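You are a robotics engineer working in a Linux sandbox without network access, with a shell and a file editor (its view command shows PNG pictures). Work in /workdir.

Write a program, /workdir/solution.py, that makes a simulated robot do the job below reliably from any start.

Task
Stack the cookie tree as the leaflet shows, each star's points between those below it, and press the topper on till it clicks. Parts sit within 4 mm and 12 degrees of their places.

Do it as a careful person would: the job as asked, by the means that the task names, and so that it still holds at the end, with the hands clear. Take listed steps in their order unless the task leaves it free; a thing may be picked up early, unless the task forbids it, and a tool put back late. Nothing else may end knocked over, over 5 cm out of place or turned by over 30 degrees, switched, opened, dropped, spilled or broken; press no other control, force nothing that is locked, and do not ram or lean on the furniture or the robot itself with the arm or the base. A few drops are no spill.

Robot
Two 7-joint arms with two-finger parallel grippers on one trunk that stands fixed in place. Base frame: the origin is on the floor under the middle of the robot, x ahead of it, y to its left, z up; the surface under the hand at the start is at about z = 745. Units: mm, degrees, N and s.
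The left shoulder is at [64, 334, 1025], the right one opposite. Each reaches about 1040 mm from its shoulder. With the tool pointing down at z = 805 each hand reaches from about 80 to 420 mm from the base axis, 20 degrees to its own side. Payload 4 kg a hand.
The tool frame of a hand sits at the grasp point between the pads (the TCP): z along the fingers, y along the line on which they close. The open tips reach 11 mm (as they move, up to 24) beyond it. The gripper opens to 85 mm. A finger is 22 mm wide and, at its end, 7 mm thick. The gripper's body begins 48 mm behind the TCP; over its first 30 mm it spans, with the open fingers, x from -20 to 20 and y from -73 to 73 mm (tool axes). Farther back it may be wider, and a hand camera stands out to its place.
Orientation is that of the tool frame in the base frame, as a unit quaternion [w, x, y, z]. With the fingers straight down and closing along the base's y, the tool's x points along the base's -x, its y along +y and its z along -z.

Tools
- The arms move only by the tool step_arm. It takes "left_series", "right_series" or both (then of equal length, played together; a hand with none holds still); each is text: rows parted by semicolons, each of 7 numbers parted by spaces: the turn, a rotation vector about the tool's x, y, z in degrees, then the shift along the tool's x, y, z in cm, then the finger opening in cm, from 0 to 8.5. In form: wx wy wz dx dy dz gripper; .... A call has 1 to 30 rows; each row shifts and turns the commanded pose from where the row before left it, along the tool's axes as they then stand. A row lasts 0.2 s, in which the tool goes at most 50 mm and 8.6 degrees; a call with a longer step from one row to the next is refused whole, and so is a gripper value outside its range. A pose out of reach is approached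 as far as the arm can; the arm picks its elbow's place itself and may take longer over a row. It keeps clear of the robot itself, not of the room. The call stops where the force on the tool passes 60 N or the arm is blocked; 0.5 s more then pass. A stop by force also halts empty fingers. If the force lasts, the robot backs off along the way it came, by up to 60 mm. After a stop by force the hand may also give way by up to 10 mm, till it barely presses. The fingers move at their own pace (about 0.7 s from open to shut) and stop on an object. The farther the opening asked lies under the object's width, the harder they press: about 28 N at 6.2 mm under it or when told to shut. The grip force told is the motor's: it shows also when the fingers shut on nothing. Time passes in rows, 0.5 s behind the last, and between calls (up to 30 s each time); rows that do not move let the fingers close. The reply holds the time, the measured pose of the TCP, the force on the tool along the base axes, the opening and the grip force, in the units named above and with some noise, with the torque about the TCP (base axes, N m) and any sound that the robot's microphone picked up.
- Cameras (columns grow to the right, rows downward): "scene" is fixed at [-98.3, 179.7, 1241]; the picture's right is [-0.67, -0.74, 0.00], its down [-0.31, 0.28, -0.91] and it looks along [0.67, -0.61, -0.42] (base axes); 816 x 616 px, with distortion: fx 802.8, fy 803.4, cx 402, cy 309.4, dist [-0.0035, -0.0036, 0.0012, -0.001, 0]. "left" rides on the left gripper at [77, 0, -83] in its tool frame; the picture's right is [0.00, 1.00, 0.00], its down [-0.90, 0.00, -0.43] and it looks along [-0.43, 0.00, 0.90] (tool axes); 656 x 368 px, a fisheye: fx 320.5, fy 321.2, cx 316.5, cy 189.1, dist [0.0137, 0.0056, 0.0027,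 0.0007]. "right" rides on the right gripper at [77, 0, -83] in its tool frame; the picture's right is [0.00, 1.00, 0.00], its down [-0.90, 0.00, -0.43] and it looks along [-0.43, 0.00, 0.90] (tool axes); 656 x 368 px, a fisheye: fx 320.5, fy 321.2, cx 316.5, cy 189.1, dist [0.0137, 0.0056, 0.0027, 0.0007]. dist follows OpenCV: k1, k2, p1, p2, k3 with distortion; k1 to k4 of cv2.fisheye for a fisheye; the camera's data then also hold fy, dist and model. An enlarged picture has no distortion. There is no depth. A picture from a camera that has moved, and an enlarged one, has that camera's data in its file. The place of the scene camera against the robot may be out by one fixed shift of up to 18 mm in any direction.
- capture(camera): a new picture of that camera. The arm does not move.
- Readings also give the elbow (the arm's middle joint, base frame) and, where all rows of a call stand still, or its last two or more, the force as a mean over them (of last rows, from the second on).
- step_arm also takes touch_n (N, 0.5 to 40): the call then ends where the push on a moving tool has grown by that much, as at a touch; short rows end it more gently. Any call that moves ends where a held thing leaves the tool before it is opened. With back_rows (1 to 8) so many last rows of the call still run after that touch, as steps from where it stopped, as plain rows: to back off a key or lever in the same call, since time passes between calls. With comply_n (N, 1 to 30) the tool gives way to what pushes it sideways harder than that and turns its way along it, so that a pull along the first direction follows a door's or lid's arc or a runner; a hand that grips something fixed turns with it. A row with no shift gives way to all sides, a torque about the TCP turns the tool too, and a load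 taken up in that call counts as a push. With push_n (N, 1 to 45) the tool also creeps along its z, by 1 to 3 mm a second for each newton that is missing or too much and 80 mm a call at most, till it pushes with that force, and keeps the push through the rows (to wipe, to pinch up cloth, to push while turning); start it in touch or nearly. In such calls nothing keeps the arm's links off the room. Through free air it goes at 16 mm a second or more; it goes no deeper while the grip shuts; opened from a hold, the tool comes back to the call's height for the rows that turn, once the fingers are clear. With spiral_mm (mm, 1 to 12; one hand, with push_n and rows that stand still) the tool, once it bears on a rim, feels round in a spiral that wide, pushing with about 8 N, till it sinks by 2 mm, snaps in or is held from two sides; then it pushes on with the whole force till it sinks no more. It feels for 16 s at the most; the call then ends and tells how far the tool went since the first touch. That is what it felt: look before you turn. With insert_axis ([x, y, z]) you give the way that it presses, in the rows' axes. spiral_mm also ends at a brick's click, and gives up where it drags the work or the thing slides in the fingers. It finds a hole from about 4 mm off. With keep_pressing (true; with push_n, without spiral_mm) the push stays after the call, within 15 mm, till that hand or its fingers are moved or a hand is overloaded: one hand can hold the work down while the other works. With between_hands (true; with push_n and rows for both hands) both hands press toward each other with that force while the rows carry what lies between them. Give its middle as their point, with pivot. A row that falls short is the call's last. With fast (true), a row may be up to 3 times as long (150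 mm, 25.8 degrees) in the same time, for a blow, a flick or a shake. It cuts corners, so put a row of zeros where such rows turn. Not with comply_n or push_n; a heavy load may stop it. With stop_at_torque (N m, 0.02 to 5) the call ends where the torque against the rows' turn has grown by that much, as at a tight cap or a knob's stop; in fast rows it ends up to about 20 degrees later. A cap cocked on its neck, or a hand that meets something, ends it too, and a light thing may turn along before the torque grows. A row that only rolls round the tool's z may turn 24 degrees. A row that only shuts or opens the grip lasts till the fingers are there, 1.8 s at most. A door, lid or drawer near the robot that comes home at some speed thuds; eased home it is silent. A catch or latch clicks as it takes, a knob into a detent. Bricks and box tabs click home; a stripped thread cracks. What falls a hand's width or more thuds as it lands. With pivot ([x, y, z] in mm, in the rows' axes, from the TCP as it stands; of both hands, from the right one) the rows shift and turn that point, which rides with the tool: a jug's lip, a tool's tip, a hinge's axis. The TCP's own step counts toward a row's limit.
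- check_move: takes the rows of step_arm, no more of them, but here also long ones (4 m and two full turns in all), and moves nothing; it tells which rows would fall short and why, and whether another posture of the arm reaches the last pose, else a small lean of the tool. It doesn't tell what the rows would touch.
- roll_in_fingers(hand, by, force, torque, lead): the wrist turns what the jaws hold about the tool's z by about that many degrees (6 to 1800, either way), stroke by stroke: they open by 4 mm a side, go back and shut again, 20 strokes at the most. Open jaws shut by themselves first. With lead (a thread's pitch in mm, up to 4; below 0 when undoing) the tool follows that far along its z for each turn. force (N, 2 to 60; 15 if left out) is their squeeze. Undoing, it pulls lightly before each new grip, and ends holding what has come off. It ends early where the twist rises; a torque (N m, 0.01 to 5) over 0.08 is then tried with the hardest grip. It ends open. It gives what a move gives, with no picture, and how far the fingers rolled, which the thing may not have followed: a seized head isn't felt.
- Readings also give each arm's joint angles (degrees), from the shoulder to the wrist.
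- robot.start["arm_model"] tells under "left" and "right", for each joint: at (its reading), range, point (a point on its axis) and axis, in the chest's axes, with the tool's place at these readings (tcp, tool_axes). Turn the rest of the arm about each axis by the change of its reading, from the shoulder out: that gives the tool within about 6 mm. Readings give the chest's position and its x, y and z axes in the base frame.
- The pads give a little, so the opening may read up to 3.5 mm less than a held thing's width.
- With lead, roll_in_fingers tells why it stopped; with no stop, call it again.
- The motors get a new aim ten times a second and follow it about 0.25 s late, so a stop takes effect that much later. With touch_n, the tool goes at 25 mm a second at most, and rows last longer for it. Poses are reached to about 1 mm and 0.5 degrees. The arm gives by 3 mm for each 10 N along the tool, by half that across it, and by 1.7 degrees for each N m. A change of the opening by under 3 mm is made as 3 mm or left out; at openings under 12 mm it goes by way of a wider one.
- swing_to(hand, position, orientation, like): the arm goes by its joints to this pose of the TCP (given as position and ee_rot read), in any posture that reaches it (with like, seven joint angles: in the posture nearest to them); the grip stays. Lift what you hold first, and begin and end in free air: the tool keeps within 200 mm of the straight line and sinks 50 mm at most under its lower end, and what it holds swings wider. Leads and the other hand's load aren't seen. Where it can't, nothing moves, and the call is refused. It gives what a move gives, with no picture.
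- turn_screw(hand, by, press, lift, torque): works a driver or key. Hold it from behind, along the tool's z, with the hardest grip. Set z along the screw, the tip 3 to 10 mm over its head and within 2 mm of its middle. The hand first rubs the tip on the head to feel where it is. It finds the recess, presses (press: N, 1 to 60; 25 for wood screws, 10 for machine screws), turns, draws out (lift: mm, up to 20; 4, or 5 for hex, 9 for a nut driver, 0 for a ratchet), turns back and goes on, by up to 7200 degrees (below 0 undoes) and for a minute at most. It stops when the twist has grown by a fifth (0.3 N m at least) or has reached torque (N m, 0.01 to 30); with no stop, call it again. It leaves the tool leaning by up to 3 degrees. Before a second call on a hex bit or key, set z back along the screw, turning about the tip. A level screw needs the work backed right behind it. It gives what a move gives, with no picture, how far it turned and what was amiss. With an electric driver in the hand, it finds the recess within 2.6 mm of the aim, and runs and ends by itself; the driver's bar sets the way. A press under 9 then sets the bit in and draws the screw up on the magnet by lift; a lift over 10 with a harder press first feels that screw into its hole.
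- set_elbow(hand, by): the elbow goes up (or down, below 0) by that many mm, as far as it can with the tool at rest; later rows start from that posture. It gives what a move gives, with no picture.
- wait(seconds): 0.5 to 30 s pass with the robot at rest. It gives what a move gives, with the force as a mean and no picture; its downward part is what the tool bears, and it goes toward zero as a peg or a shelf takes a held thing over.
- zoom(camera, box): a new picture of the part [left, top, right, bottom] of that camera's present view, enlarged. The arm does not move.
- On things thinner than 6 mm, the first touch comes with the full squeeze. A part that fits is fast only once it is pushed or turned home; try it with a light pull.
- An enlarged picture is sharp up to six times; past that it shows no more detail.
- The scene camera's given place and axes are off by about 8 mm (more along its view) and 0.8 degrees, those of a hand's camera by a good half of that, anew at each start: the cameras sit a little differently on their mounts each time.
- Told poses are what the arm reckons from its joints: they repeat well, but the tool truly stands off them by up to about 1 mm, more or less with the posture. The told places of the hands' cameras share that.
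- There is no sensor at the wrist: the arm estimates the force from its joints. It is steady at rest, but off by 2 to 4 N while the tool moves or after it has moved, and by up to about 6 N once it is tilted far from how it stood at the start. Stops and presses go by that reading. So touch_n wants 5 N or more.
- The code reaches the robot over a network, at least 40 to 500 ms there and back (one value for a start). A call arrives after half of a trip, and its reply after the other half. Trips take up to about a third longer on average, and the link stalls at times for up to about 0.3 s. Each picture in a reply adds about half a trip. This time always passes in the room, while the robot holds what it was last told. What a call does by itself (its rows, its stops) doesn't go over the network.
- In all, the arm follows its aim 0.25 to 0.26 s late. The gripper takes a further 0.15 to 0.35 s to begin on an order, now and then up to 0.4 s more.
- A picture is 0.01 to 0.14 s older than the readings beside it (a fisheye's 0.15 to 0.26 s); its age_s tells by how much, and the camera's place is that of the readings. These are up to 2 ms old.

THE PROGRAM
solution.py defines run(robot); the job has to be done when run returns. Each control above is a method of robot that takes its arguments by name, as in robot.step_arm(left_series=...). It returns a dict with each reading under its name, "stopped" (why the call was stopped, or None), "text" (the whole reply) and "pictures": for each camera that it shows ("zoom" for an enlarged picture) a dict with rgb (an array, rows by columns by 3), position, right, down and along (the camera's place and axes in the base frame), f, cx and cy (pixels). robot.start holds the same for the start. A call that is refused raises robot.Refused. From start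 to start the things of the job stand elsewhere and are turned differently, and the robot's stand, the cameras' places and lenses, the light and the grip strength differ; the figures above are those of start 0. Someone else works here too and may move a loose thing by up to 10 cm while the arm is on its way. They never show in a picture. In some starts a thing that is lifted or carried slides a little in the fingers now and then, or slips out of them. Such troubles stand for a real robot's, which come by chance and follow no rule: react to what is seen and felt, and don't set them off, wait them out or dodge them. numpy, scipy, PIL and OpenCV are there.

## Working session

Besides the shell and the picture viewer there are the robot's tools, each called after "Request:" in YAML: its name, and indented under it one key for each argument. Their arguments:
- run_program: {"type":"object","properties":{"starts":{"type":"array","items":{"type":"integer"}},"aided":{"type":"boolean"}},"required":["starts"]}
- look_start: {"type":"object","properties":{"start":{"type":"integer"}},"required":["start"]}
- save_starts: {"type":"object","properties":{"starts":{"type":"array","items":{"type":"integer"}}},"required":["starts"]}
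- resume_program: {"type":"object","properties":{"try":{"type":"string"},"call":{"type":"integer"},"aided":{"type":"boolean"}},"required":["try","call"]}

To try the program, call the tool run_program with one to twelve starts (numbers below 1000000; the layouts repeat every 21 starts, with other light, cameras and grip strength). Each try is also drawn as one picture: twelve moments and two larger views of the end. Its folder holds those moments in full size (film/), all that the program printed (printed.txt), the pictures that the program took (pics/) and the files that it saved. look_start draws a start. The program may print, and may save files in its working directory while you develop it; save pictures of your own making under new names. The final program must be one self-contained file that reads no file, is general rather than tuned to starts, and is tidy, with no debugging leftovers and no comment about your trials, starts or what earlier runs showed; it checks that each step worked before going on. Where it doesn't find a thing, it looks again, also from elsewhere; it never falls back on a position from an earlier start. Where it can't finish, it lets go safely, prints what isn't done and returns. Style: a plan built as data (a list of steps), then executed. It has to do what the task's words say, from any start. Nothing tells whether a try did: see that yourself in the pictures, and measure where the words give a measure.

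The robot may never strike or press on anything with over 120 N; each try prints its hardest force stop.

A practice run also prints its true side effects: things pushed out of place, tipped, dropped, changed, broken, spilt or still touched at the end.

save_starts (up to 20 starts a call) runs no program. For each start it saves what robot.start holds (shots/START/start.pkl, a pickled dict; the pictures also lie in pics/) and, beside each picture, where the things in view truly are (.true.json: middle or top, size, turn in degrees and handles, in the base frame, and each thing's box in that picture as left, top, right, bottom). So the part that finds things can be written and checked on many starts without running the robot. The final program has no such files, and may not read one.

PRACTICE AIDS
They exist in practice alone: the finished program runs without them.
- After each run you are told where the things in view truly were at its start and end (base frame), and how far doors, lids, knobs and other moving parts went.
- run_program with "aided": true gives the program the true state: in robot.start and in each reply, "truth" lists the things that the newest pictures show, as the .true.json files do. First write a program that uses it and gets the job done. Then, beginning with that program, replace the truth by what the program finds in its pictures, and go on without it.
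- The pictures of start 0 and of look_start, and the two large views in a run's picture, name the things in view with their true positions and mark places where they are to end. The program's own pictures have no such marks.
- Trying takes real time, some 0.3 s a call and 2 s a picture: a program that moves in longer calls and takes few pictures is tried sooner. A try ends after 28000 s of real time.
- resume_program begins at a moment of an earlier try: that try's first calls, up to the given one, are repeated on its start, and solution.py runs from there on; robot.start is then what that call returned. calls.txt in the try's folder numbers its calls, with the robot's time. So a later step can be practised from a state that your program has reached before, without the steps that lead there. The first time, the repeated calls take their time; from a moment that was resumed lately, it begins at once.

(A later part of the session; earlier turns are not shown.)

View /workdir/pics/a.png

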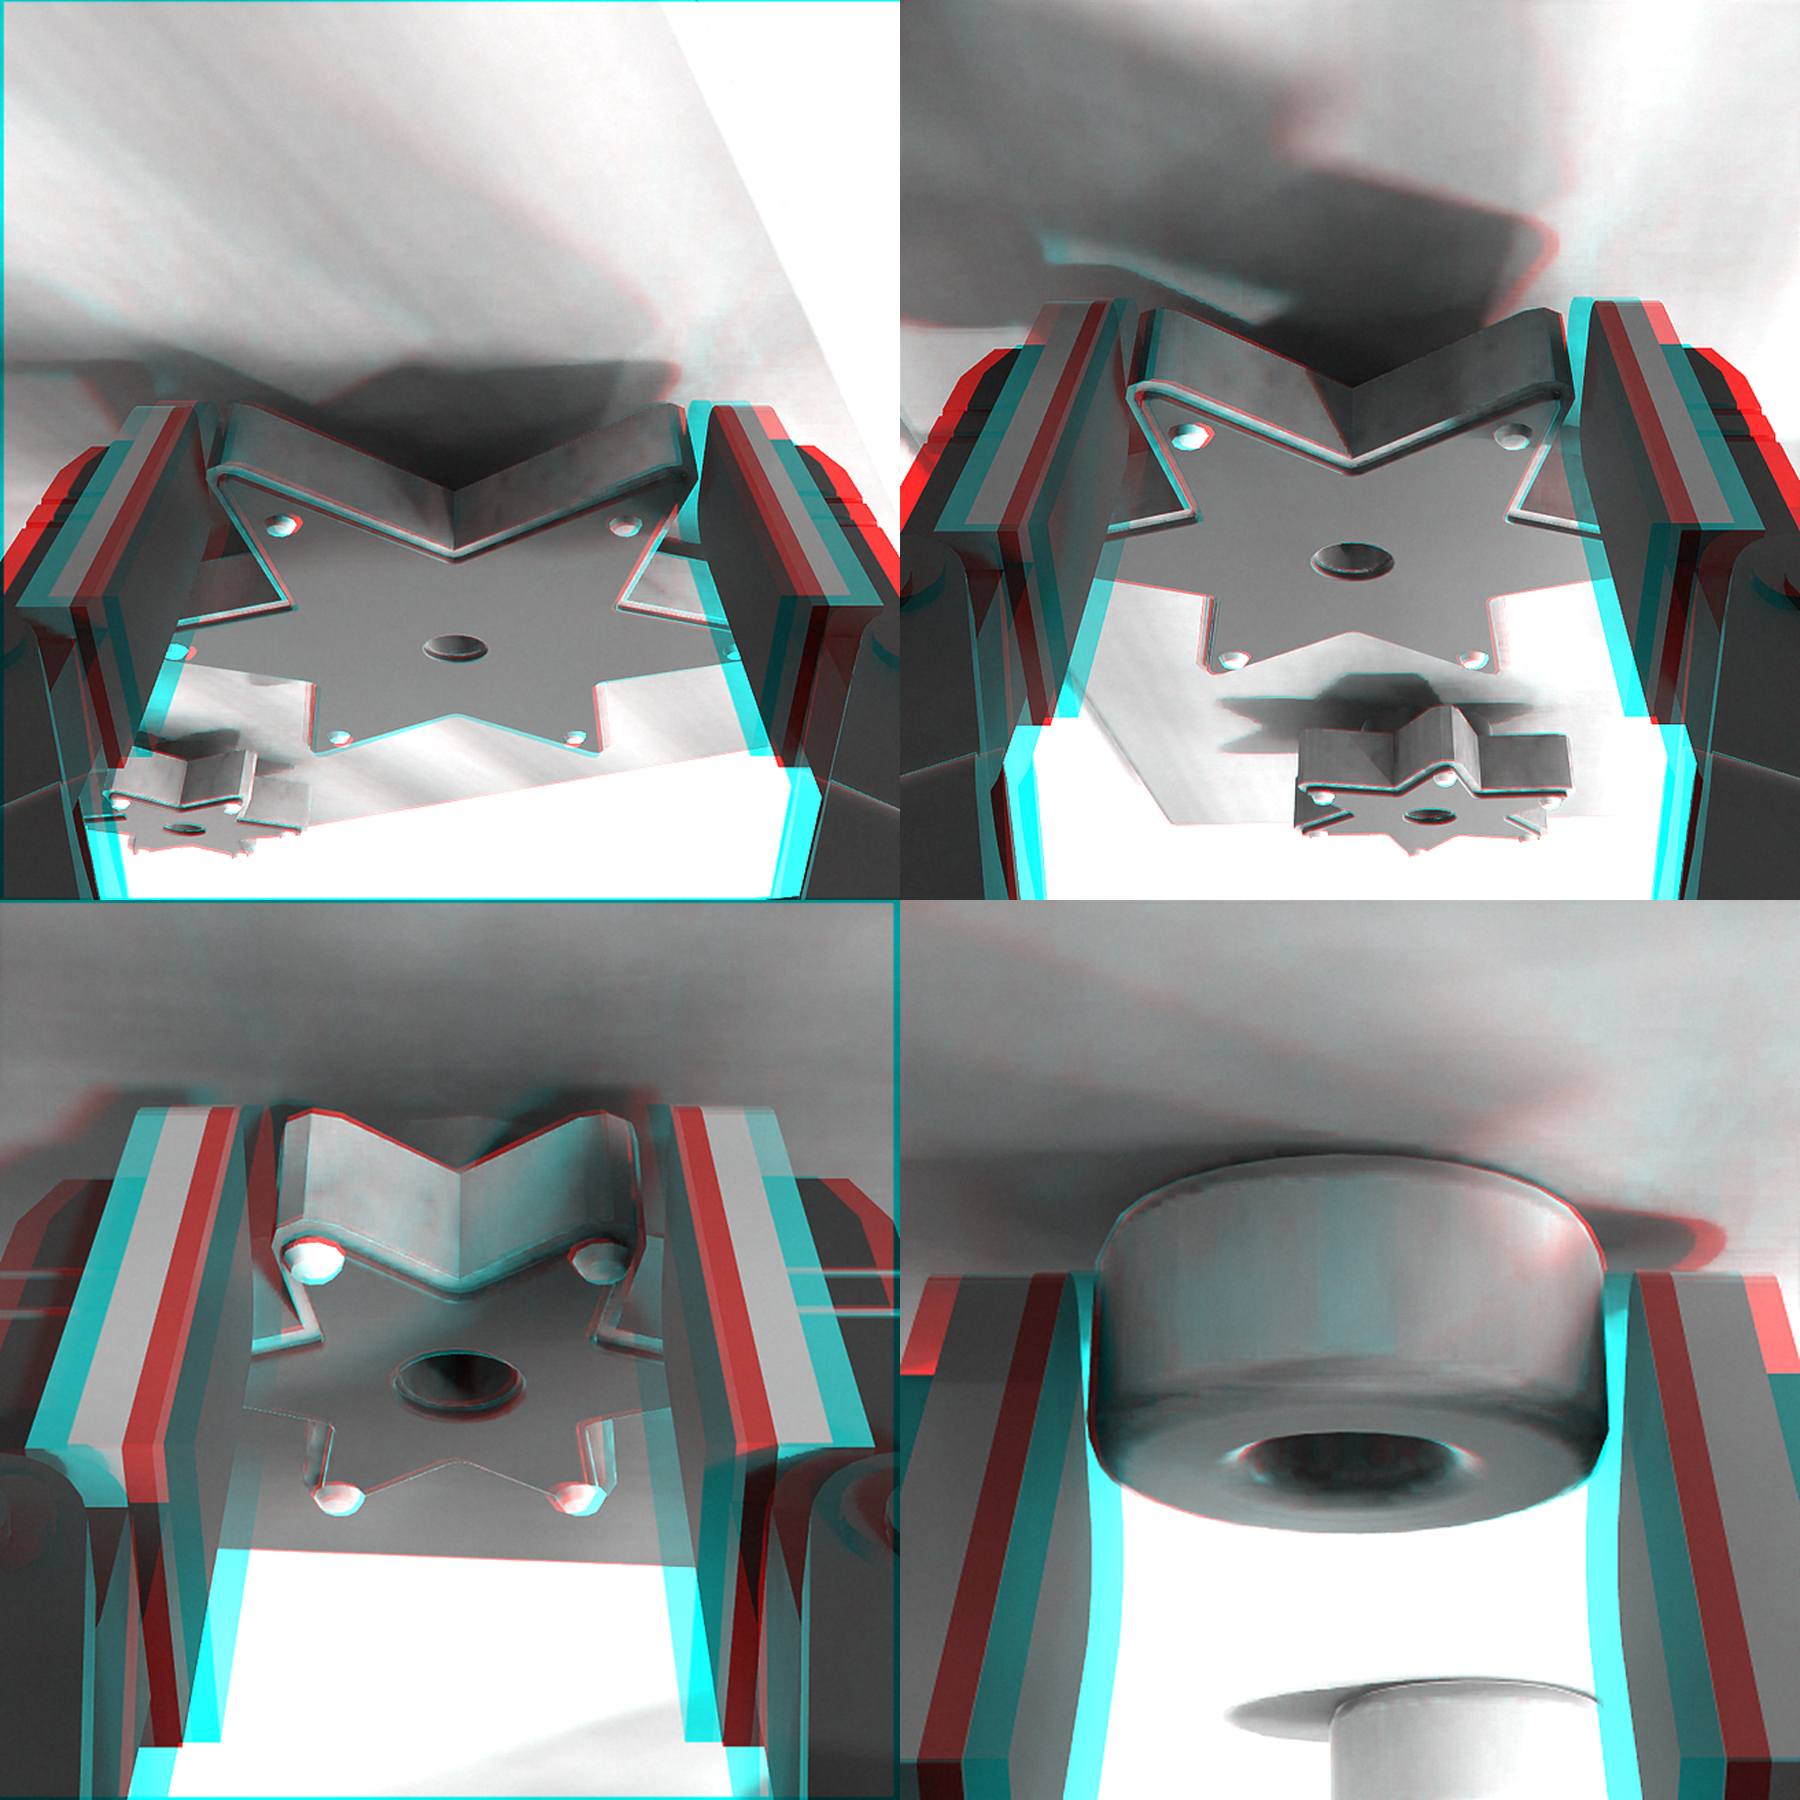

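```bash
cd /workdir && cat build.sh && wc -l src/*.py && cat src/a_geometry.py src/b_shapes.py
```

```text
#!/bin/sh
cd /workdir; if [ "$1" = final ]; then cat src/*.py > solution.py; else cat src/*.py dev/hooks.py > solution.py; fi
python3 -c "import solution" && wc -l solution.py
  112 src/a_geometry.py
  233 src/b_shapes.py
  245 src/c_vision.py
  119 src/d_detect.py
  140 src/e_arm.py
  113 src/f_scene.py
  330 src/g_job.py
 1292 total
"""Stacks the cookie tree with the right arm, guided by that hand's camera.

Lengths are in mm, angles in degrees, forces in N. A pose is a 4 x 4 matrix in the base frame.
"""
from collections import namedtuple
from dataclasses import dataclass
from functools import cached_property, lru_cache

import cv2
import numpy as np
from scipy.ndimage import gaussian_filter1d
from scipy.spatial.transform import Rotation

# ---------------------------------------------------------------- poses

X, Y, UP = np.eye(3)
inverse, length = np.linalg.inv, np.linalg.norm


def unit(vectors):
    return vectors / (length(vectors, axis=-1, keepdims=True) + 1e-12)


def wrap(angle, period=360):
    return (angle + period / 2) % period - period / 2


def turn(vector):
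    return Rotation.from_rotvec(np.asarray(vector, float), degrees=True).as_matrix()


def turn_vector(axes):
    return Rotation.from_matrix(axes).as_rotvec(degrees=True)


def bearing(vector):
    return np.degrees(np.arctan2(vector[1], vector[0]))


def heading(angle):
    return turn(UP * angle)[:, 0]


def pose(position=(0, 0, 0), axes=np.eye(3)):
    frame = np.eye(4)
    frame[:3, :3], frame[:3, 3] = axes, position
    return frame


def upright(position, yaw=0):
    return pose(position, turn(UP * yaw))


def placed(frame, points):
    return np.asarray(points, float) @ frame[:3, :3].T + frame[:3, 3]


def shifted(frame, shift):
    return pose(frame[:3, 3] + shift, frame[:3, :3])


def nudged(frame, step, axes=np.eye(3)):
    """The frame shifted by step[:3] and turned about its origin by step[3:], both along axes."""
    return pose(frame[:3, 3] + axes @ step[:3], turn(axes @ step[3:]) @ frame[:3, :3])


def blend(first, second, share):
    way = np.append(second[:3, 3] - first[:3, 3], turn_vector(second[:3, :3] @ first[:3, :3].T))
    return nudged(first, share * way)


def raised(frame, height):
    """The frame lifted to the height, unless it is higher already."""
    return shifted(frame, UP * max(0, height - frame[2, 3]))


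def apart(first, second):
    return length(first[:3, 3] - second[:3, 3])


def lean(frame):
    return np.degrees(np.arccos(np.clip(frame[2, 2], -1, 1)))


def yaw_of(frame):
    return bearing(frame[:3, 1]) - 90


def pointing(azimuth, tilt):
    """Tool axes with the fingers tilted toward azimuth and the camera behind them."""
    return turn(UP * azimuth) @ turn(Y * (180 - tilt))


def grid(*ranges):
    return np.stack(np.meshgrid(*ranges, indexing='ij'), -1).reshape(-1, len(ranges)).astype(float)


def circle(radius, height, count=60):
    angles = np.arange(count) * 2 * np.pi / count
    return np.column_stack([radius * np.cos(angles), radius * np.sin(angles), np.full(count, height)])


def lathed(*profile):
    return np.vstack([circle(radius, height) for radius, height in profile])


def box_points(middle, half, gap=6):
    """Points all over the faces of a box."""
    points = grid(*[np.linspace(-1, 1, int(2 * side / gap) + 2) for side in half])
    return points[abs(points).max(1) == 1] * half + middle


# ---------------------------------------------------------------- shapes of the things

TABLE = 745.
BOARD_HALF = np.array([135., 130., 5.])
STAND_RADIUS, STAND_HEIGHT, DOWEL_LENGTH = 70., 22., 152.
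LEAFLET_WIDTH, LEAFLET_HEIGHT, LEAFLET_LEAN = 420., 297., 28.
TIP_HEIGHT = TABLE + STAND_HEIGHT + DOWEL_LENGTH


def silhouette(solids, eye, count):
    """Points and tangents of the outer contour of a union of convex solids, seen from `eye`."""
    along = unit(np.vstack(solids).mean(0) - eye)
    aside = unit(np.cross(along, np.eye(3)[abs(along).argmin()]))
    basis = np.array([aside, np.cross(along, aside)]).T

    def flat(points):
        return (points - eye) @ basis / ((points - eye) @ along)[:, None] * length(eye)

    hulls = [solid[cv2.convexHull(flat(solid).astype(np.float32), returnPoints=False)[:, 0]] for solid in solids]
    sides = [np.roll(flat(hull), -1, 0) - flat(hull) for hull in hulls]
    gap = sum(length(side, axis=1).sum() for side in sides) / count
    contours = []
    for index, (hull, side) in enumerate(zip(hulls, sides)):
        ends = np.append(0, np.cumsum(length(side, axis=1)))
        marks = np.interp(np.arange(gap / 2, ends[-1], gap), ends, np.arange(len(ends)))
        corner = marks.astype(int)
        edges = (np.roll(hull, -1, 0) - hull)[corner]
        points = hull[corner] + edges * (marks - corner)[:, None]
        outside = flat(points) + .4 * unit(side[corner])[:, ::-1] * [1, -1]
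        free = np.ones(len(points), bool)
        for other in set(range(len(hulls))) - {index}:
            offsets = outside[:, None] - flat(hulls[other])
            free &= (sides[other][:, 0] * offsets[..., 1] < sides[other][:, 1] * offsets[..., 0]).any(1)
        contours.append(np.hstack([points, unit(edges)])[free])
    return np.hsplit(np.vstack(contours), 2)


def rim(radius, height, count):
    points = circle(radius, height, count)
    return points, unit(np.cross(UP, points))


def joined(*outlines):
    return [np.vstack(part) for part in zip(*outlines)]


class Shape:
    """A thing made of convex solids, known by its silhouette. `marks` are further shapes on it."""
    channel, marks = 'colour', ()

    def __init__(self, *solids, detail=140):
        self.solids, self.detail = solids, detail

    def outline(self, eye):
        return silhouette(self.solids, eye, self.detail)


class Icing:
    """The green top of a star cookie; the origin is the middle of the cookie's underside."""
    channel = 'green'
    TOP, FOOT, HOLE = 11.0, 10.7, 5.3
    PEARL = lathed((2.1, 11), (1.9, 11.8), (1, 12.6))[::3]

    def __init__(self, apex, notch, pearls):
        self.marks = [Shape(*[self.PEARL + middle for middle in circle(pearls, 0, 6)], detail=200)]
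        corners = circle(1, 0, 12) * np.tile([apex, notch], 6)[:, None]
        sides = np.roll(corners, -1, 0) - corners
        shares = np.linspace(.14, .86, 10)
        self.points = (corners[:, None] + sides[:, None] * shares[:, None]).reshape(-1, 3)
        self.tangents = np.repeat(unit(sides), len(shares), 0)

    def outline(self, eye):
        hole, around = rim(self.HOLE, 0, 12)
        points, tangents = joined((self.points, self.tangents), (hole, -around))
        facing = (np.cross(tangents, UP) * (eye - points)).sum(1) > 0
        return points + np.where(facing, self.FOOT, self.TOP)[:, None] * UP, -tangents


class Mint(Shape):
    """A ring with rounded rims; the origin is its middle."""
    RADIUS, HEIGHT, ROUND, HOLE = 12.55, 12.0, 2.0, 4.9

    def __init__(self):
        quarter = np.radians([0, 30, 60, 90])
        radii = self.RADIUS - self.ROUND * (1 - np.cos(quarter))
        heights = self.HEIGHT / 2 - self.ROUND * (1 - np.sin(quarter))
        super().__init__(lathed(*zip(radii, heights), *zip(radii, -heights)))

    def outline(self, eye):
        """The silhouette and, of the face that is turned to the eye, the near lip of the hole."""
        side = np.sign(eye[2])
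        steep = np.arctan2(abs(eye[2]) - self.HEIGHT / 2, length(eye[:2]))
        points, tangents = rim(self.HOLE + self.ROUND * (1 - np.sin(steep)),
                               side * (self.HEIGHT / 2 - self.ROUND * (1 - np.cos(steep))), 60)
        near = (points[:, :2] @ unit(eye[:2]) > (2 if steep < 1.2 else -9)) & (steep > .2)
        return joined(super().outline(eye), (points[near], tangents[near]))


def spikes(count, apex, notch, blunt, layers):
    """Convex solids for the points of a star, built of layers (height, how far drawn in)."""
    foot = notch * heading(180 / count)[:2]
    half = np.array([foot, [apex, 0] + (foot - [apex, 0]) * blunt / (apex - foot[0])])
    kite = np.vstack([half, half * [1, -1]])
    inward = np.array([[1, .7], [1, .3], [1, -.7], [1, -.3]]) * [[.9, 1], [1.6, 1], [.9, 1], [1.6, 1]]
    spike = np.vstack([np.insert(np.vstack([kite - inward * inset, [0, 0]]), 2, height, 1) for height, inset in layers])
    return [placed(upright((0, 0, 0), 360 * k / count), spike) for k in range(count)]


def topper_shape():
    """A star in the x-z plane on a round socket; the origin is the middle of the socket's mouth."""
    stood = pose(UP * 31.25, np.array([UP, X, Y]).T)
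    star = spikes(5, 21, 10.15, .57, [(-5, 1.4), (-4.2, 0), (4.2, 0), (5, 1.4)])
    socket = lathed((9.6, 0), (10.1, .5), (10.1, 16), (7, 20))
    return Shape(socket, *[placed(stood, spike) for spike in star], detail=360)


def dowel_shape(shown):
    """The top `shown` mm of the dowel; the origin is its tip."""
    return Shape(lathed((2.03, 0), (4.02, -4), (4.02, -shown)))


class Lines:
    """A thing known by edges that show from any side."""
    channel, marks = 'colour', ()

    def __init__(self, *outlines):
        self.points, self.tangents = joined(*outlines)

    def outline(self, eye):
        return self.points, self.tangents


def line(start, end, count):
    return np.linspace(start, end, count), np.tile(unit(np.subtract(end, start)), (count, 1))


CORNERS = grid([-1, 1], [-1, 1], [-1, 1])
BOARD = Shape(CORNERS * BOARD_HALF)
STAND = Lines(rim(STAND_RADIUS - 1, -DOWEL_LENGTH, 40), line(UP * -140, UP * -5, 10))
LEAFLET = Lines(line((0, -205, 0), (0, 205, 0), 24),
                *[line((0, y, 5), (0, y, 200), 12) for y in (-LEAFLET_WIDTH / 2, LEAFLET_WIDTH / 2)])
LEAFLET_STRIPS = [CORNERS * [3, LEAFLET_WIDTH / 2, 5] + UP * height for height in np.arange(5, LEAFLET_HEIGHT, 10)]


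# ---------------------------------------------------------------- the hand, and the parts that it takes

WIDE_OPEN, FINGER_GAP = 85., 15.
HAND_BLOCKS = [((0, 0, -63), (22, 75, 15)), ((-43, 0, -105), (13, 18, 22)),
               ((80, 0, -104), (12, 15, 21)), ((85, 0, -114), (19, 15, 8)), ((59, 0, -158), (24, 48, 16))]

Grip = namedtuple('Grip', 'hand width squeeze cost')
Kind = namedtuple('Kind', 'name shape solids radius foot height rests turns grips')


@dataclass(eq=False)
class Part:
    kind: Kind
    frame: np.ndarray

    @property
    def solids(self):
        return [placed(self.frame, solid) for solid in self.kind.solids]


def finger_reach(opening):
    """How far the finger tips stand out beyond the TCP."""
    return 24 - .935 * (57.15 - np.sqrt(57.15 ** 2 - (opening / 2 - 5.1) ** 2))


def finger_blocks(opening):
    """Middle and half size, in the tool frame, of both pads and of the links behind them."""
    tip, inner = finger_reach(opening), opening / 2
    blocks = [((0, inner + 3.8, tip - 19), (11, 3.6, 19)), ((0, inner + 14, tip - 42), (14, 9, 28)),
              ((0, inner / 2 + 14, -58), (20, inner / 2 + 14, 12))]
    return [(np.multiply(middle, (1, side, 1)), np.array(half)) for middle, half in blocks for side in (-1, 1)]


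@lru_cache
def hand_points(*openings):
    """Points over the whole hand, in the tool frame, with the fingers at each of the openings."""
    points = [box_points(*block) for block in HAND_BLOCKS]
    points.append(lathed(*[(42, height) for height in range(-78, -310, -8)]))
    for opening in openings:
        fingers = np.vstack([box_points(*block, gap=4) for block in finger_blocks(opening)])
        rounded = (abs(fingers[:, 0]) > 10.9) & (fingers[:, 2] > finger_reach(opening) - .1)
        points.append(fingers - rounded[:, None] * np.sign(fingers) * [1.5, 0, 1.5])
    return np.vstack(points)


def pinch(corner, tilt, width):
    """The hand's pose that brings the lowest corners of its pads to either side of `corner`."""
    axes = pointing(0, tilt)
    return pose(corner - axes @ [11, 0, finger_reach(width)], axes)


def star_kind(name, radius, apex, notch, pearls):
    """A star is held by two neighbouring points, which leaves its hole free for the dowel."""
    width = radius + 2.6
    hand = upright((0, 0, 0), 30) @ pinch((-.866 * radius - 5, 0, 1.5), 20, width)
    return Kind(f'{name} star', Icing(apex, notch, pearls), spikes(6, radius, notch + 1, 1, [(0, 0), (11, 0)]), radius, 0, 10.8,
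                rests=[upright((0, 0, 0), yaw) for yaw in range(0, 60, 6)],
                turns=[upright((0, 0, 0), yaw) for yaw in range(0, 360, 60)],
                grips=[Grip(hand, width, 7, 0)])


def mint_kind():
    """A mint is held across its middle, with the hand leaning back from the dowel."""
    shape, grips = Mint(), []
    for tilt in (38, 30, 22, 50, 62, 75, 90):
        for lift in (1.5, 3.5):
            back = ((6 - lift) * np.cos(np.radians(tilt)) - 2.2) / np.sin(np.radians(tilt))
            grips.append(Grip(pinch((-back, 0, lift - 6), tilt, 25), 25, 8, abs(tilt - 38) / 8 + 2 * (lift > 2)))
    leaning = [pose(UP * 12, turn(UP * yaw) @ turn(Y * tilt)) for tilt in (30, 48, 68) for yaw in range(0, 360, 24)]
    standing = [pose(UP * 12.5, turn(UP * yaw) @ turn(Y * 90)) for yaw in range(0, 180, 18)]
    return Kind('mint', shape, shape.solids, 12.5, 6, 12, rests=[pose(UP * 6), *leaning, *standing],
                turns=[pose(axes=turn(X * flip) @ turn(UP * yaw)) for flip in (0, 180) for yaw in range(0, 360, 10)],
                grips=grips)


def topper_kind():
    """The topper is held from above by the flat faces of its star."""
    shape = topper_shape()
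    return Kind('topper', shape, shape.solids, 28, 0, 52, rests=[upright((0, 0, 0), yaw) for yaw in range(0, 180, 12)],
                turns=[upright((0, 0, 0), yaw) for yaw in (0, 180)],
                grips=[Grip(pinch((-11, 0, 24), 0, 10), 10, 8, 0)])


STARS = [star_kind('giant', 62.5, 61.68, 28.97, 47.16), star_kind('large', 55, 54.34, 25.52, 41.75),
         star_kind('broad', 47.5, 46.81, 22.01, 36.5), star_kind('medium', 40, 39.22, 18.47, 31.15),
         star_kind('small', 32.5, 32.03, 14.97, 25.85), star_kind('tiny', 26, 25.88, 11.89, 20.65)]
MINT, TOPPER = mint_kind(), topper_kind()
```

```bash
cd /workdir && cat src/c_vision.py src/d_detect.py
```

```text
# ---------------------------------------------------------------- pictures and model fitting

Edges = namedtuple('Edges', 'view points pixels normals weights scale')
Fit = namedtuple('Fit', 'frame support')


def sample(image, pixels):
    pixels = np.nan_to_num(pixels).clip(-1e4, 1e4).astype(np.float32)
    return cv2.remap(image, pixels[..., 0], pixels[..., 1], cv2.INTER_LINEAR, borderMode=cv2.BORDER_REPLICATE)


class Lens:
    """Projects points into a picture taken from the pose `camera`."""

    def __init__(self, picture, camera):
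        self.camera = camera
        self.focal = np.array([picture['f'], picture.get('fy', picture['f'])])
        self.middle = np.array([picture['cx'], picture['cy']])
        self.size = np.array(picture['rgb'].shape[1::-1])
        self.bend = [*picture['dist'][::-1], 1] if picture.get('model') == 'fisheye' else None

    @property
    def eye(self):
        return self.camera[:3, 3]

    def project(self, points):
        local = (points - self.eye) @ self.camera[:3, :3]
        if self.bend is None:
            return local[..., :2] / np.maximum(local[..., 2:], 1) * self.focal + self.middle
        aside = length(local[..., :2], axis=-1, keepdims=True) + 1e-9
        angle = np.arctan2(aside, local[..., 2:])
        return local[..., :2] / aside * angle * np.polyval(self.bend, angle ** 2) * self.focal + self.middle

    def ray(self, pixel):
        flat = (pixel - self.middle) / self.focal
        if self.bend is not None:
            angle = bent = length(flat) + 1e-9
            for _ in range(5):
                angle = bent / np.polyval(self.bend, angle ** 2)
            flat = flat / bent * np.tan(angle)
        return self.camera[:3, :3] @ np.append(flat, 1)

    def at_height(self, pixel, height):
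        ray = self.ray(pixel)
        return self.eye + ray * (height - self.eye[2]) / ray[2]

    def pixels_per_mm(self, point):
        return length(np.diff(self.project(np.array([point, point + self.camera[:3, 0]])), axis=0))

    def frames(self, pixels, margin=3):
        return np.all((pixels > margin) & (pixels < self.size - 1 - margin), axis=-1)


class View(Lens):
    """A picture of the hand camera. The fingers, and any further blinds (frame, half size), block its sight."""

    def __init__(self, picture, told, correction, hand, opening):
        super().__init__(picture, told @ correction)
        self.told, self.hand = told, hand
        self.blinds = [(hand @ pose(middle), half + .2) for middle, half in finger_blocks(opening)]
        self.colour = picture['rgb'].astype(np.float32)
        self.fields = {}

    @cached_property
    def green(self):
        red, green, blue = cv2.split(cv2.GaussianBlur(self.colour, (0, 0), .5))
        return (300 * (green - red) / (red + green + blue + 30))[..., None]

    @cached_property
    def gold(self):
        _, green, blue = cv2.split(cv2.GaussianBlur(self.colour, (0, 0), 1))
        yellow = np.log((green + 8) / (blue + 8))
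        return yellow - np.median(yellow)

    def shows(self, points):
        seen = self.frames(self.project(points))
        for frame, half in self.blinds:
            eye = placed(inverse(frame), self.eye)
            way = placed(inverse(frame), points) - eye + 1e-9
            low, high = (-half - eye) / way, (half - eye) / way
            enters, leaves = np.minimum(low, high).max(-1), np.maximum(low, high).min(-1)
            seen &= ~((enters < leaves) & (enters < 1) & (leaves > 0))
        return seen

    def gradient(self, channel):
        """Per pixel and colour the gradient as a complex number, and the level of its noise."""
        if channel not in self.fields:
            smooth = cv2.GaussianBlur(getattr(self, channel), (0, 0), .8)
            across, down = (np.atleast_3d(cv2.Sobel(smooth, -1, *order, scale=1 / 8)) for order in ((1, 0), (0, 1)))
            slope = across + 1j * down
            self.fields[channel] = slope, max(.6, float(np.percentile(length(slope, axis=2), 35)))
        return self.fields[channel]

    def directions(self, channel, blur):
        """Edge directions (as doubled angles), near 1 in size on an edge whatever its contrast."""
        key = channel, round(blur, 1)
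        if key not in self.fields:
            slope, noise = self.gradient(channel)
            field = (slope ** 2).sum(2) / ((abs(slope) ** 2).sum(2) + (3 * noise) ** 2)
            self.fields[key] = cv2.GaussianBlur(np.dstack([field.real, field.imag]), (0, 0), blur)
        return self.fields[key]

    def outline(self, points, tangents):
        """Pixels and unit normals of an outline, as complex numbers for the normals."""
        pixels = self.project(points)
        along = unit(self.project(points + .2 * tangents) - pixels)
        return pixels, along[..., 0] * 1j - along[..., 1]


def visible_outline(shape, frame, view):
    own, tangents = shape.outline(placed(inverse(frame), view.eye))
    points = placed(frame, own)
    seen = view.shows(points)
    return own[seen], *view.outline(points[seen], tangents[seen] @ frame[:3, :3].T)


def find_edges(shape, frame, view, reach):
    """For each point of the shape's outline the best edge within `reach` across it."""
    own, pixels, normals = visible_outline(shape, frame, view)
    scale = view.pixels_per_mm(frame[:3, 3])
    normals = np.column_stack([normals.real, normals.imag])
    if not len(own):
        return Edges(view, own, pixels, normals, np.zeros(0), scale)
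    reach = max(reach * scale, 2)
    across = np.arange(-np.ceil(reach) - 3, np.ceil(reach) + 3.1, .5)
    line = pixels[:, None] + across[:, None] * normals[:, None]
    along = normals[:, None, ::-1] * [1, -1] * np.clip(.25 * scale, .4, 2)
    image = getattr(view, shape.channel)
    profile = np.mean([np.atleast_3d(sample(image, line + k * along)) for k in range(-2, 3)], 0)
    slope = 2 * gaussian_filter1d(profile, 1.8, axis=1, order=1, mode='nearest')
    slope = length(slope, axis=2) if shape.channel == 'colour' else np.maximum(slope[..., 0], 0)
    before, here, after = slope[:, :-2], slope[:, 1:-1], slope[:, 2:]
    noise = view.gradient(shape.channel)[1]
    strength = here ** 2 / (here ** 2 + (3 * noise) ** 2)
    across = across[1:-1]
    merit = strength * here ** .5 * np.exp(-(across / reach) ** 2) * (here >= before) * (here > after) * (abs(across) <= reach)
    best = np.arange(len(own)), merit.argmax(1)
    bend = np.minimum(before + after - 2 * here, -1e-6)[best]
    offset = across[best[1]] + np.clip(.25 * (before - after)[best] / bend, -.5, .5)
    return Edges(view, own, pixels + offset[:, None] * normals, normals, strength[best] * (merit[best] > 0), scale)


def misses(edges, frame):
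    """How far, in mm, the outline's points lie off the edges found for them."""
    return ((edges.view.project(placed(frame, edges.points)) - edges.pixels) * edges.normals).sum(1) / edges.scale


def solve(errors, found, step, spread, reach):
    """Robust least squares: the step, expected within `spread` of zero, that makes the errors least."""
    weights = np.concatenate([e.weights / (.4 ** 2 + (2 / e.scale) ** 2) for e in found])
    slack = np.concatenate([np.full(len(e.weights), max(reach / 2, 1 / e.scale)) for e in found])
    error = errors(step)
    slopes = np.column_stack([(errors(step + .01 * unit_step) - error) * 100 for unit_step in np.eye(len(step))])
    prior, change = np.diag(1 / np.square(spread)), np.zeros(len(step))
    for _ in range(6):
        weighted = slopes.T * weights / (1 + ((error + slopes @ change) / slack) ** 2) ** 2
        change = -np.linalg.solve(weighted @ slopes + prior, weighted @ error + prior @ step)
    return step + change


def support(edges, frame):
    """The share of the visible outline that lies on an edge."""
    hits = edges.weights * np.exp(-(misses(edges, frame) / max(.35, 1 / edges.scale)) ** 2)
    return hits.sum() / max(len(hits), 30)


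def refine(shape, guess, views, spread, axes=np.eye(3), reaches=(2, 1.2, .7, .5)):
    """Fits the shape to the edges of the views; `spread` says how far it may go in each of six ways."""
    step = np.zeros(6)
    for reach in reaches:
        layers = [shape, *shape.marks] if reach < 2 else [shape]
        found = [find_edges(layer, nudged(guess, step, axes), view, reach) for layer in layers for view in views]
        step = solve(lambda s: np.concatenate([misses(e, nudged(guess, s, axes)) for e in found]),
                     found, step, spread, reach)
    frame = nudged(guess, step, axes)
    return Fit(frame, np.mean([support(e, frame) for e in found[:len(views)]]))


def slide(shape, guess, view, reach, level=True):
    """Slides the guess over the picture, at its height or its distance, to where its outline fits best."""
    _, pixels, normals = visible_outline(shape, guess, view)
    if len(pixels) < 20:
        return Fit(guess, 0)
    scale = view.pixels_per_mm(guess[:3, 3])
    blur = max(.7, round(.5 * scale, 0))
    steps = np.arange(0, reach * scale + blur, 1.4 * blur)
    shifts = grid(*[np.concatenate([-steps[:0:-1], steps])] * 2)
    pixels, normals = pixels[::2], normals[::2] ** 2
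    spots = pixels + shifts[:, None]
    seen = sample(view.directions(shape.channel, blur), spots) * view.frames(spots)[..., None]
    scores = (seen[..., 0] @ normals.real + seen[..., 1] @ normals.imag) / len(pixels)
    pixel = view.project(guess[:3, 3]) + shifts[scores.argmax()]
    position = (view.at_height(pixel, guess[2, 3]) if level else
                view.eye + unit(view.ray(pixel)) * length(guess[:3, 3] - view.eye))
    return Fit(pose(position, guess[:3, :3]), scores.max())


def best(fits):
    return max(fits, key=lambda fit: fit.support, default=Fit(None, 0))


def crossing(views, fits):
    """Where the lines of sight to the fits meet; where they hardly part, the fits' own depth decides."""
    matrix, sums = np.zeros((3, 3)), np.zeros(3)
    for view, fit in zip(views, fits):
        ray = unit(fit.frame[:3, 3] - view.eye)
        across = np.eye(3) - .998 * np.outer(ray, ray)
        matrix, sums = matrix + across, sums + across @ fit.frame[:3, 3]
    return np.linalg.solve(matrix, sums)


def locate(shape, guesses, views, reach, tilt=6):
    """Looks for the shape within `reach` of each guess, and fits the likeliest to all the views."""
    sightings = [[slide(shape, guess, view, reach) for view in views] for guess in guesses]
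    sightings.sort(key=lambda fits: -sum(fit.support for fit in fits))
    return best(refine(shape, pose(crossing(views, fits), fits[0].frame[:3, :3]), views, [3, 3, 3, tilt, tilt, 6],
                       reaches=(3, 2, 1.2, .7, .5)) for fits in sightings[:3])


def settled(shape, fit, views):
    """The fit made level, if it is nearly so."""
    if lean(fit.frame) > 6:
        return fit
    return refine(shape, upright(fit.frame[:3, 3], yaw_of(fit.frame)), views, [2, 2, 2, .01, .01, 3])


def calibrate(shape, guess, views):
    """The correction of the camera's told pose that makes all views agree on a level star at its height."""
    fits = [locate(shape, [guess], [view], 22, tilt=2) for view in views]
    good = [(fit, view) for fit, view in zip(fits, views) if fit.support > .6]
    found = [find_edges(layer, fit.frame, view, .5) for fit, view in good for layer in (shape, *shape.marks)]
    if len(good) < len(views) - 1:
        return None

    def errors(step):
        for edges in found:
            edges.view.camera = edges.view.told @ nudged(np.eye(4), step[:6])
        return np.concatenate([misses(edges, nudged(guess, step[6:])) for edges in found])

    step = np.zeros(12)
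    for reach in (60, 20, 6, 3, 3):
        step = solve(errors, found, step, [3, 3, 3, .3, .3, .3, 9, 9, .02, .03, .03, 5], reach)
    return nudged(np.eye(4), step[:6]) if np.median(abs(errors(step))) < 1 else None


# ---------------------------------------------------------------- finding things in wide pictures

WORK_AREA = np.array([[290., -1080.], [1000., 120.]])


def in_work_area(points):
    return np.all((points[..., :2] > WORK_AREA[0]) & (points[..., :2] < WORK_AREA[1]), axis=-1)


def scan(shape, axes, spots, views):
    """Tries the shape in each of the axes at each spot, and gives the pose that most edges agree with."""
    fits = []
    for attitude in axes:
        points, tangents = spots[:, None] + shape.points @ attitude.T, shape.tangents @ attitude.T
        votes, seen = 0, 0
        for view in views:
            pixels, normals = view.outline(points, tangents)
            field, inside = sample(view.directions('colour', 2), pixels), view.frames(pixels)
            votes += ((field[..., 0] * (normals ** 2).real + field[..., 1] * (normals ** 2).imag) * inside).sum(1)
            seen += inside.sum(1)
        scores = votes / (seen + len(tangents))
        fits.append(Fit(pose(spots[scores.argmax()], attitude), scores.max()))
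    return best(fits)


def nearest_views(views, point, count=3):
    def worth(view):
        return view.shows(point + circle(70, 0, 12)).mean() * unit(view.eye - point)[2]
    return [view for view in sorted(views, key=worth)[-count:] if worth(view) > .15] or views


def find_stand(views):
    """The pose of the dowel's tip."""
    spots = grid(np.arange(340, 850, 6), np.arange(-950, 50, 6), [TIP_HEIGHT])
    rough = scan(STAND, [np.eye(3)], spots, views).frame
    views = nearest_views(views, rough[:3, 3] - UP * 100)
    rough = refine(STAND, rough, views, [9, 9, .1, .01, .01, .01], reaches=(6, 4, 3)).frame
    return refine(dowel_shape(DOWEL_LENGTH), rough, views, [3, 3, 1, .01, .01, .01], reaches=(3, 2, 1))


def find_leaflet(views):
    """The pose of the middle of the leaflet's lower edge."""
    axes = [turn(UP * yaw) @ turn(Y * LEAFLET_LEAN) for yaw in range(-9, 10, 3)]
    rough = scan(LEAFLET, axes, grid(np.arange(680, 920, 6), np.arange(-760, -140, 8), [TABLE + 2]), views).frame
    views = nearest_views(views, rough[:3, 3])
    return refine(LEAFLET, rough, views, [9, 9, 1, .1, 2, 3], reaches=(10, 6, 4, 2))


def find_boards(views):
    """The poses of the two boards: the largest patches that are browner than the table."""
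    cell, top = 4, TABLE + 2 * BOARD_HALF[2]
    xs, ys = (np.arange(low, high, cell) for low, high in WORK_AREA.T)
    points = grid(xs, ys, [top]).reshape(len(xs), len(ys), 3)
    weights = np.array([view.shows(points) * unit(view.eye - points)[..., 2] ** 10 + 1e-9 for view in views])
    colours = np.array([sample(view.colour, view.project(points)) for view in views])
    brown = (np.log((colours[..., 1] + 5) / (colours[..., 2] + 5)) * weights).sum(0) / weights.sum(0)
    wood = np.clip((brown - np.percentile(brown, 40) - .1) / .15, 0, 1).astype(np.float32)
    offsets = grid(*[np.arange(-55, 56) * cell] * 2, [0])
    boards = []
    for _ in range(2):
        fits = []
        for yaw in range(0, 90, 3):
            out = abs(offsets @ turn(UP * yaw)).max(1).reshape(111, 111) - BOARD_HALF[:2].mean()
            scores = cv2.filter2D(wood, -1, (out < 0) - 1. * ((out > 0) & (out < 20)), borderType=cv2.BORDER_CONSTANT)
            spot = points[np.unravel_index(scores.argmax(), scores.shape)]
            fits.append(Fit(upright(spot - UP * BOARD_HALF[2], yaw), scores.max()))
        rough = best(fits).frame
        near = nearest_views(views, rough[:3, 3], 4)
        boards.append(best(refine(BOARD, rough @ upright((0, 0, 0), yaw), near, [9, 9, .3, .01, .01, 4],
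                                  reaches=(7, 5, 3, 2)) for yaw in (0, 90)))
        wood[abs(placed(inverse(rough), points)).max(2) < BOARD_HALF[0] + 5] = 0
    return boards


def blobs(view, mask, height, smallest):
    """Area in square mm and place, at the given height, of each patch of the mask."""
    count, _, stats, middles = cv2.connectedComponentsWithStats(mask.astype(np.uint8))
    for index in range(1, count):
        if stats[index, cv2.CC_STAT_AREA] < 30 or unit(view.ray(middles[index]))[2] > -.5:
            continue
        point, right, down = (view.at_height(middles[index] + step, height) for step in ([0, 0], [1, 0], [0, 1]))
        area = stats[index, cv2.CC_STAT_AREA] * length(np.cross(right - point, down - point))
        if area > smallest and in_work_area(point):
            yield area, point


def star_spots(view):
    return blobs(view, view.green[..., 0] > 0, TABLE + 27, 300)


def topper_spots(view):
    return blobs(view, view.gold > .95, TABLE + 35, 120)


def mint_spots(view):
    """Score and place of all that is round and of a mint's size."""
    field = view.directions('colour', .7)
    offsets = grid(*[np.arange(-32, 33)] * 2)[:, ::-1] @ [1, 1j]
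    for radius in 6 * 1.15 ** np.arange(12):
        ring = np.exp(-((abs(offsets) - radius) / (.13 * radius)) ** 2)
        kernel = (ring / ring.sum() * np.exp(2j * np.angle(offsets))).reshape(65, 65)
        scores = cv2.filter2D(field[..., 0], -1, kernel.real) + cv2.filter2D(field[..., 1], -1, kernel.imag)
        peaks = (scores == cv2.dilate(scores, np.ones((9, 9)))) & (scores > .25)
        for pixel in np.argwhere(peaks)[:, ::-1]:
            point = view.at_height(pixel, TABLE + 8)
            if unit(view.ray(pixel))[2] < -.5 and in_work_area(point) and view.shows(point[None])[0] \
                    and abs(np.log(view.pixels_per_mm(point) * Mint.RADIUS / radius)) < .14:
                yield scores[pixel[1], pixel[0]], point


def distinct(spots, gap):
    """The places of the spots, the highest score first, without those near a better one."""
    kept = []
    for _, point in sorted(spots, key=lambda spot: -spot[0]):
        if all(length(point - other) > gap for other in kept):
            kept.append(point)
    return kept
```

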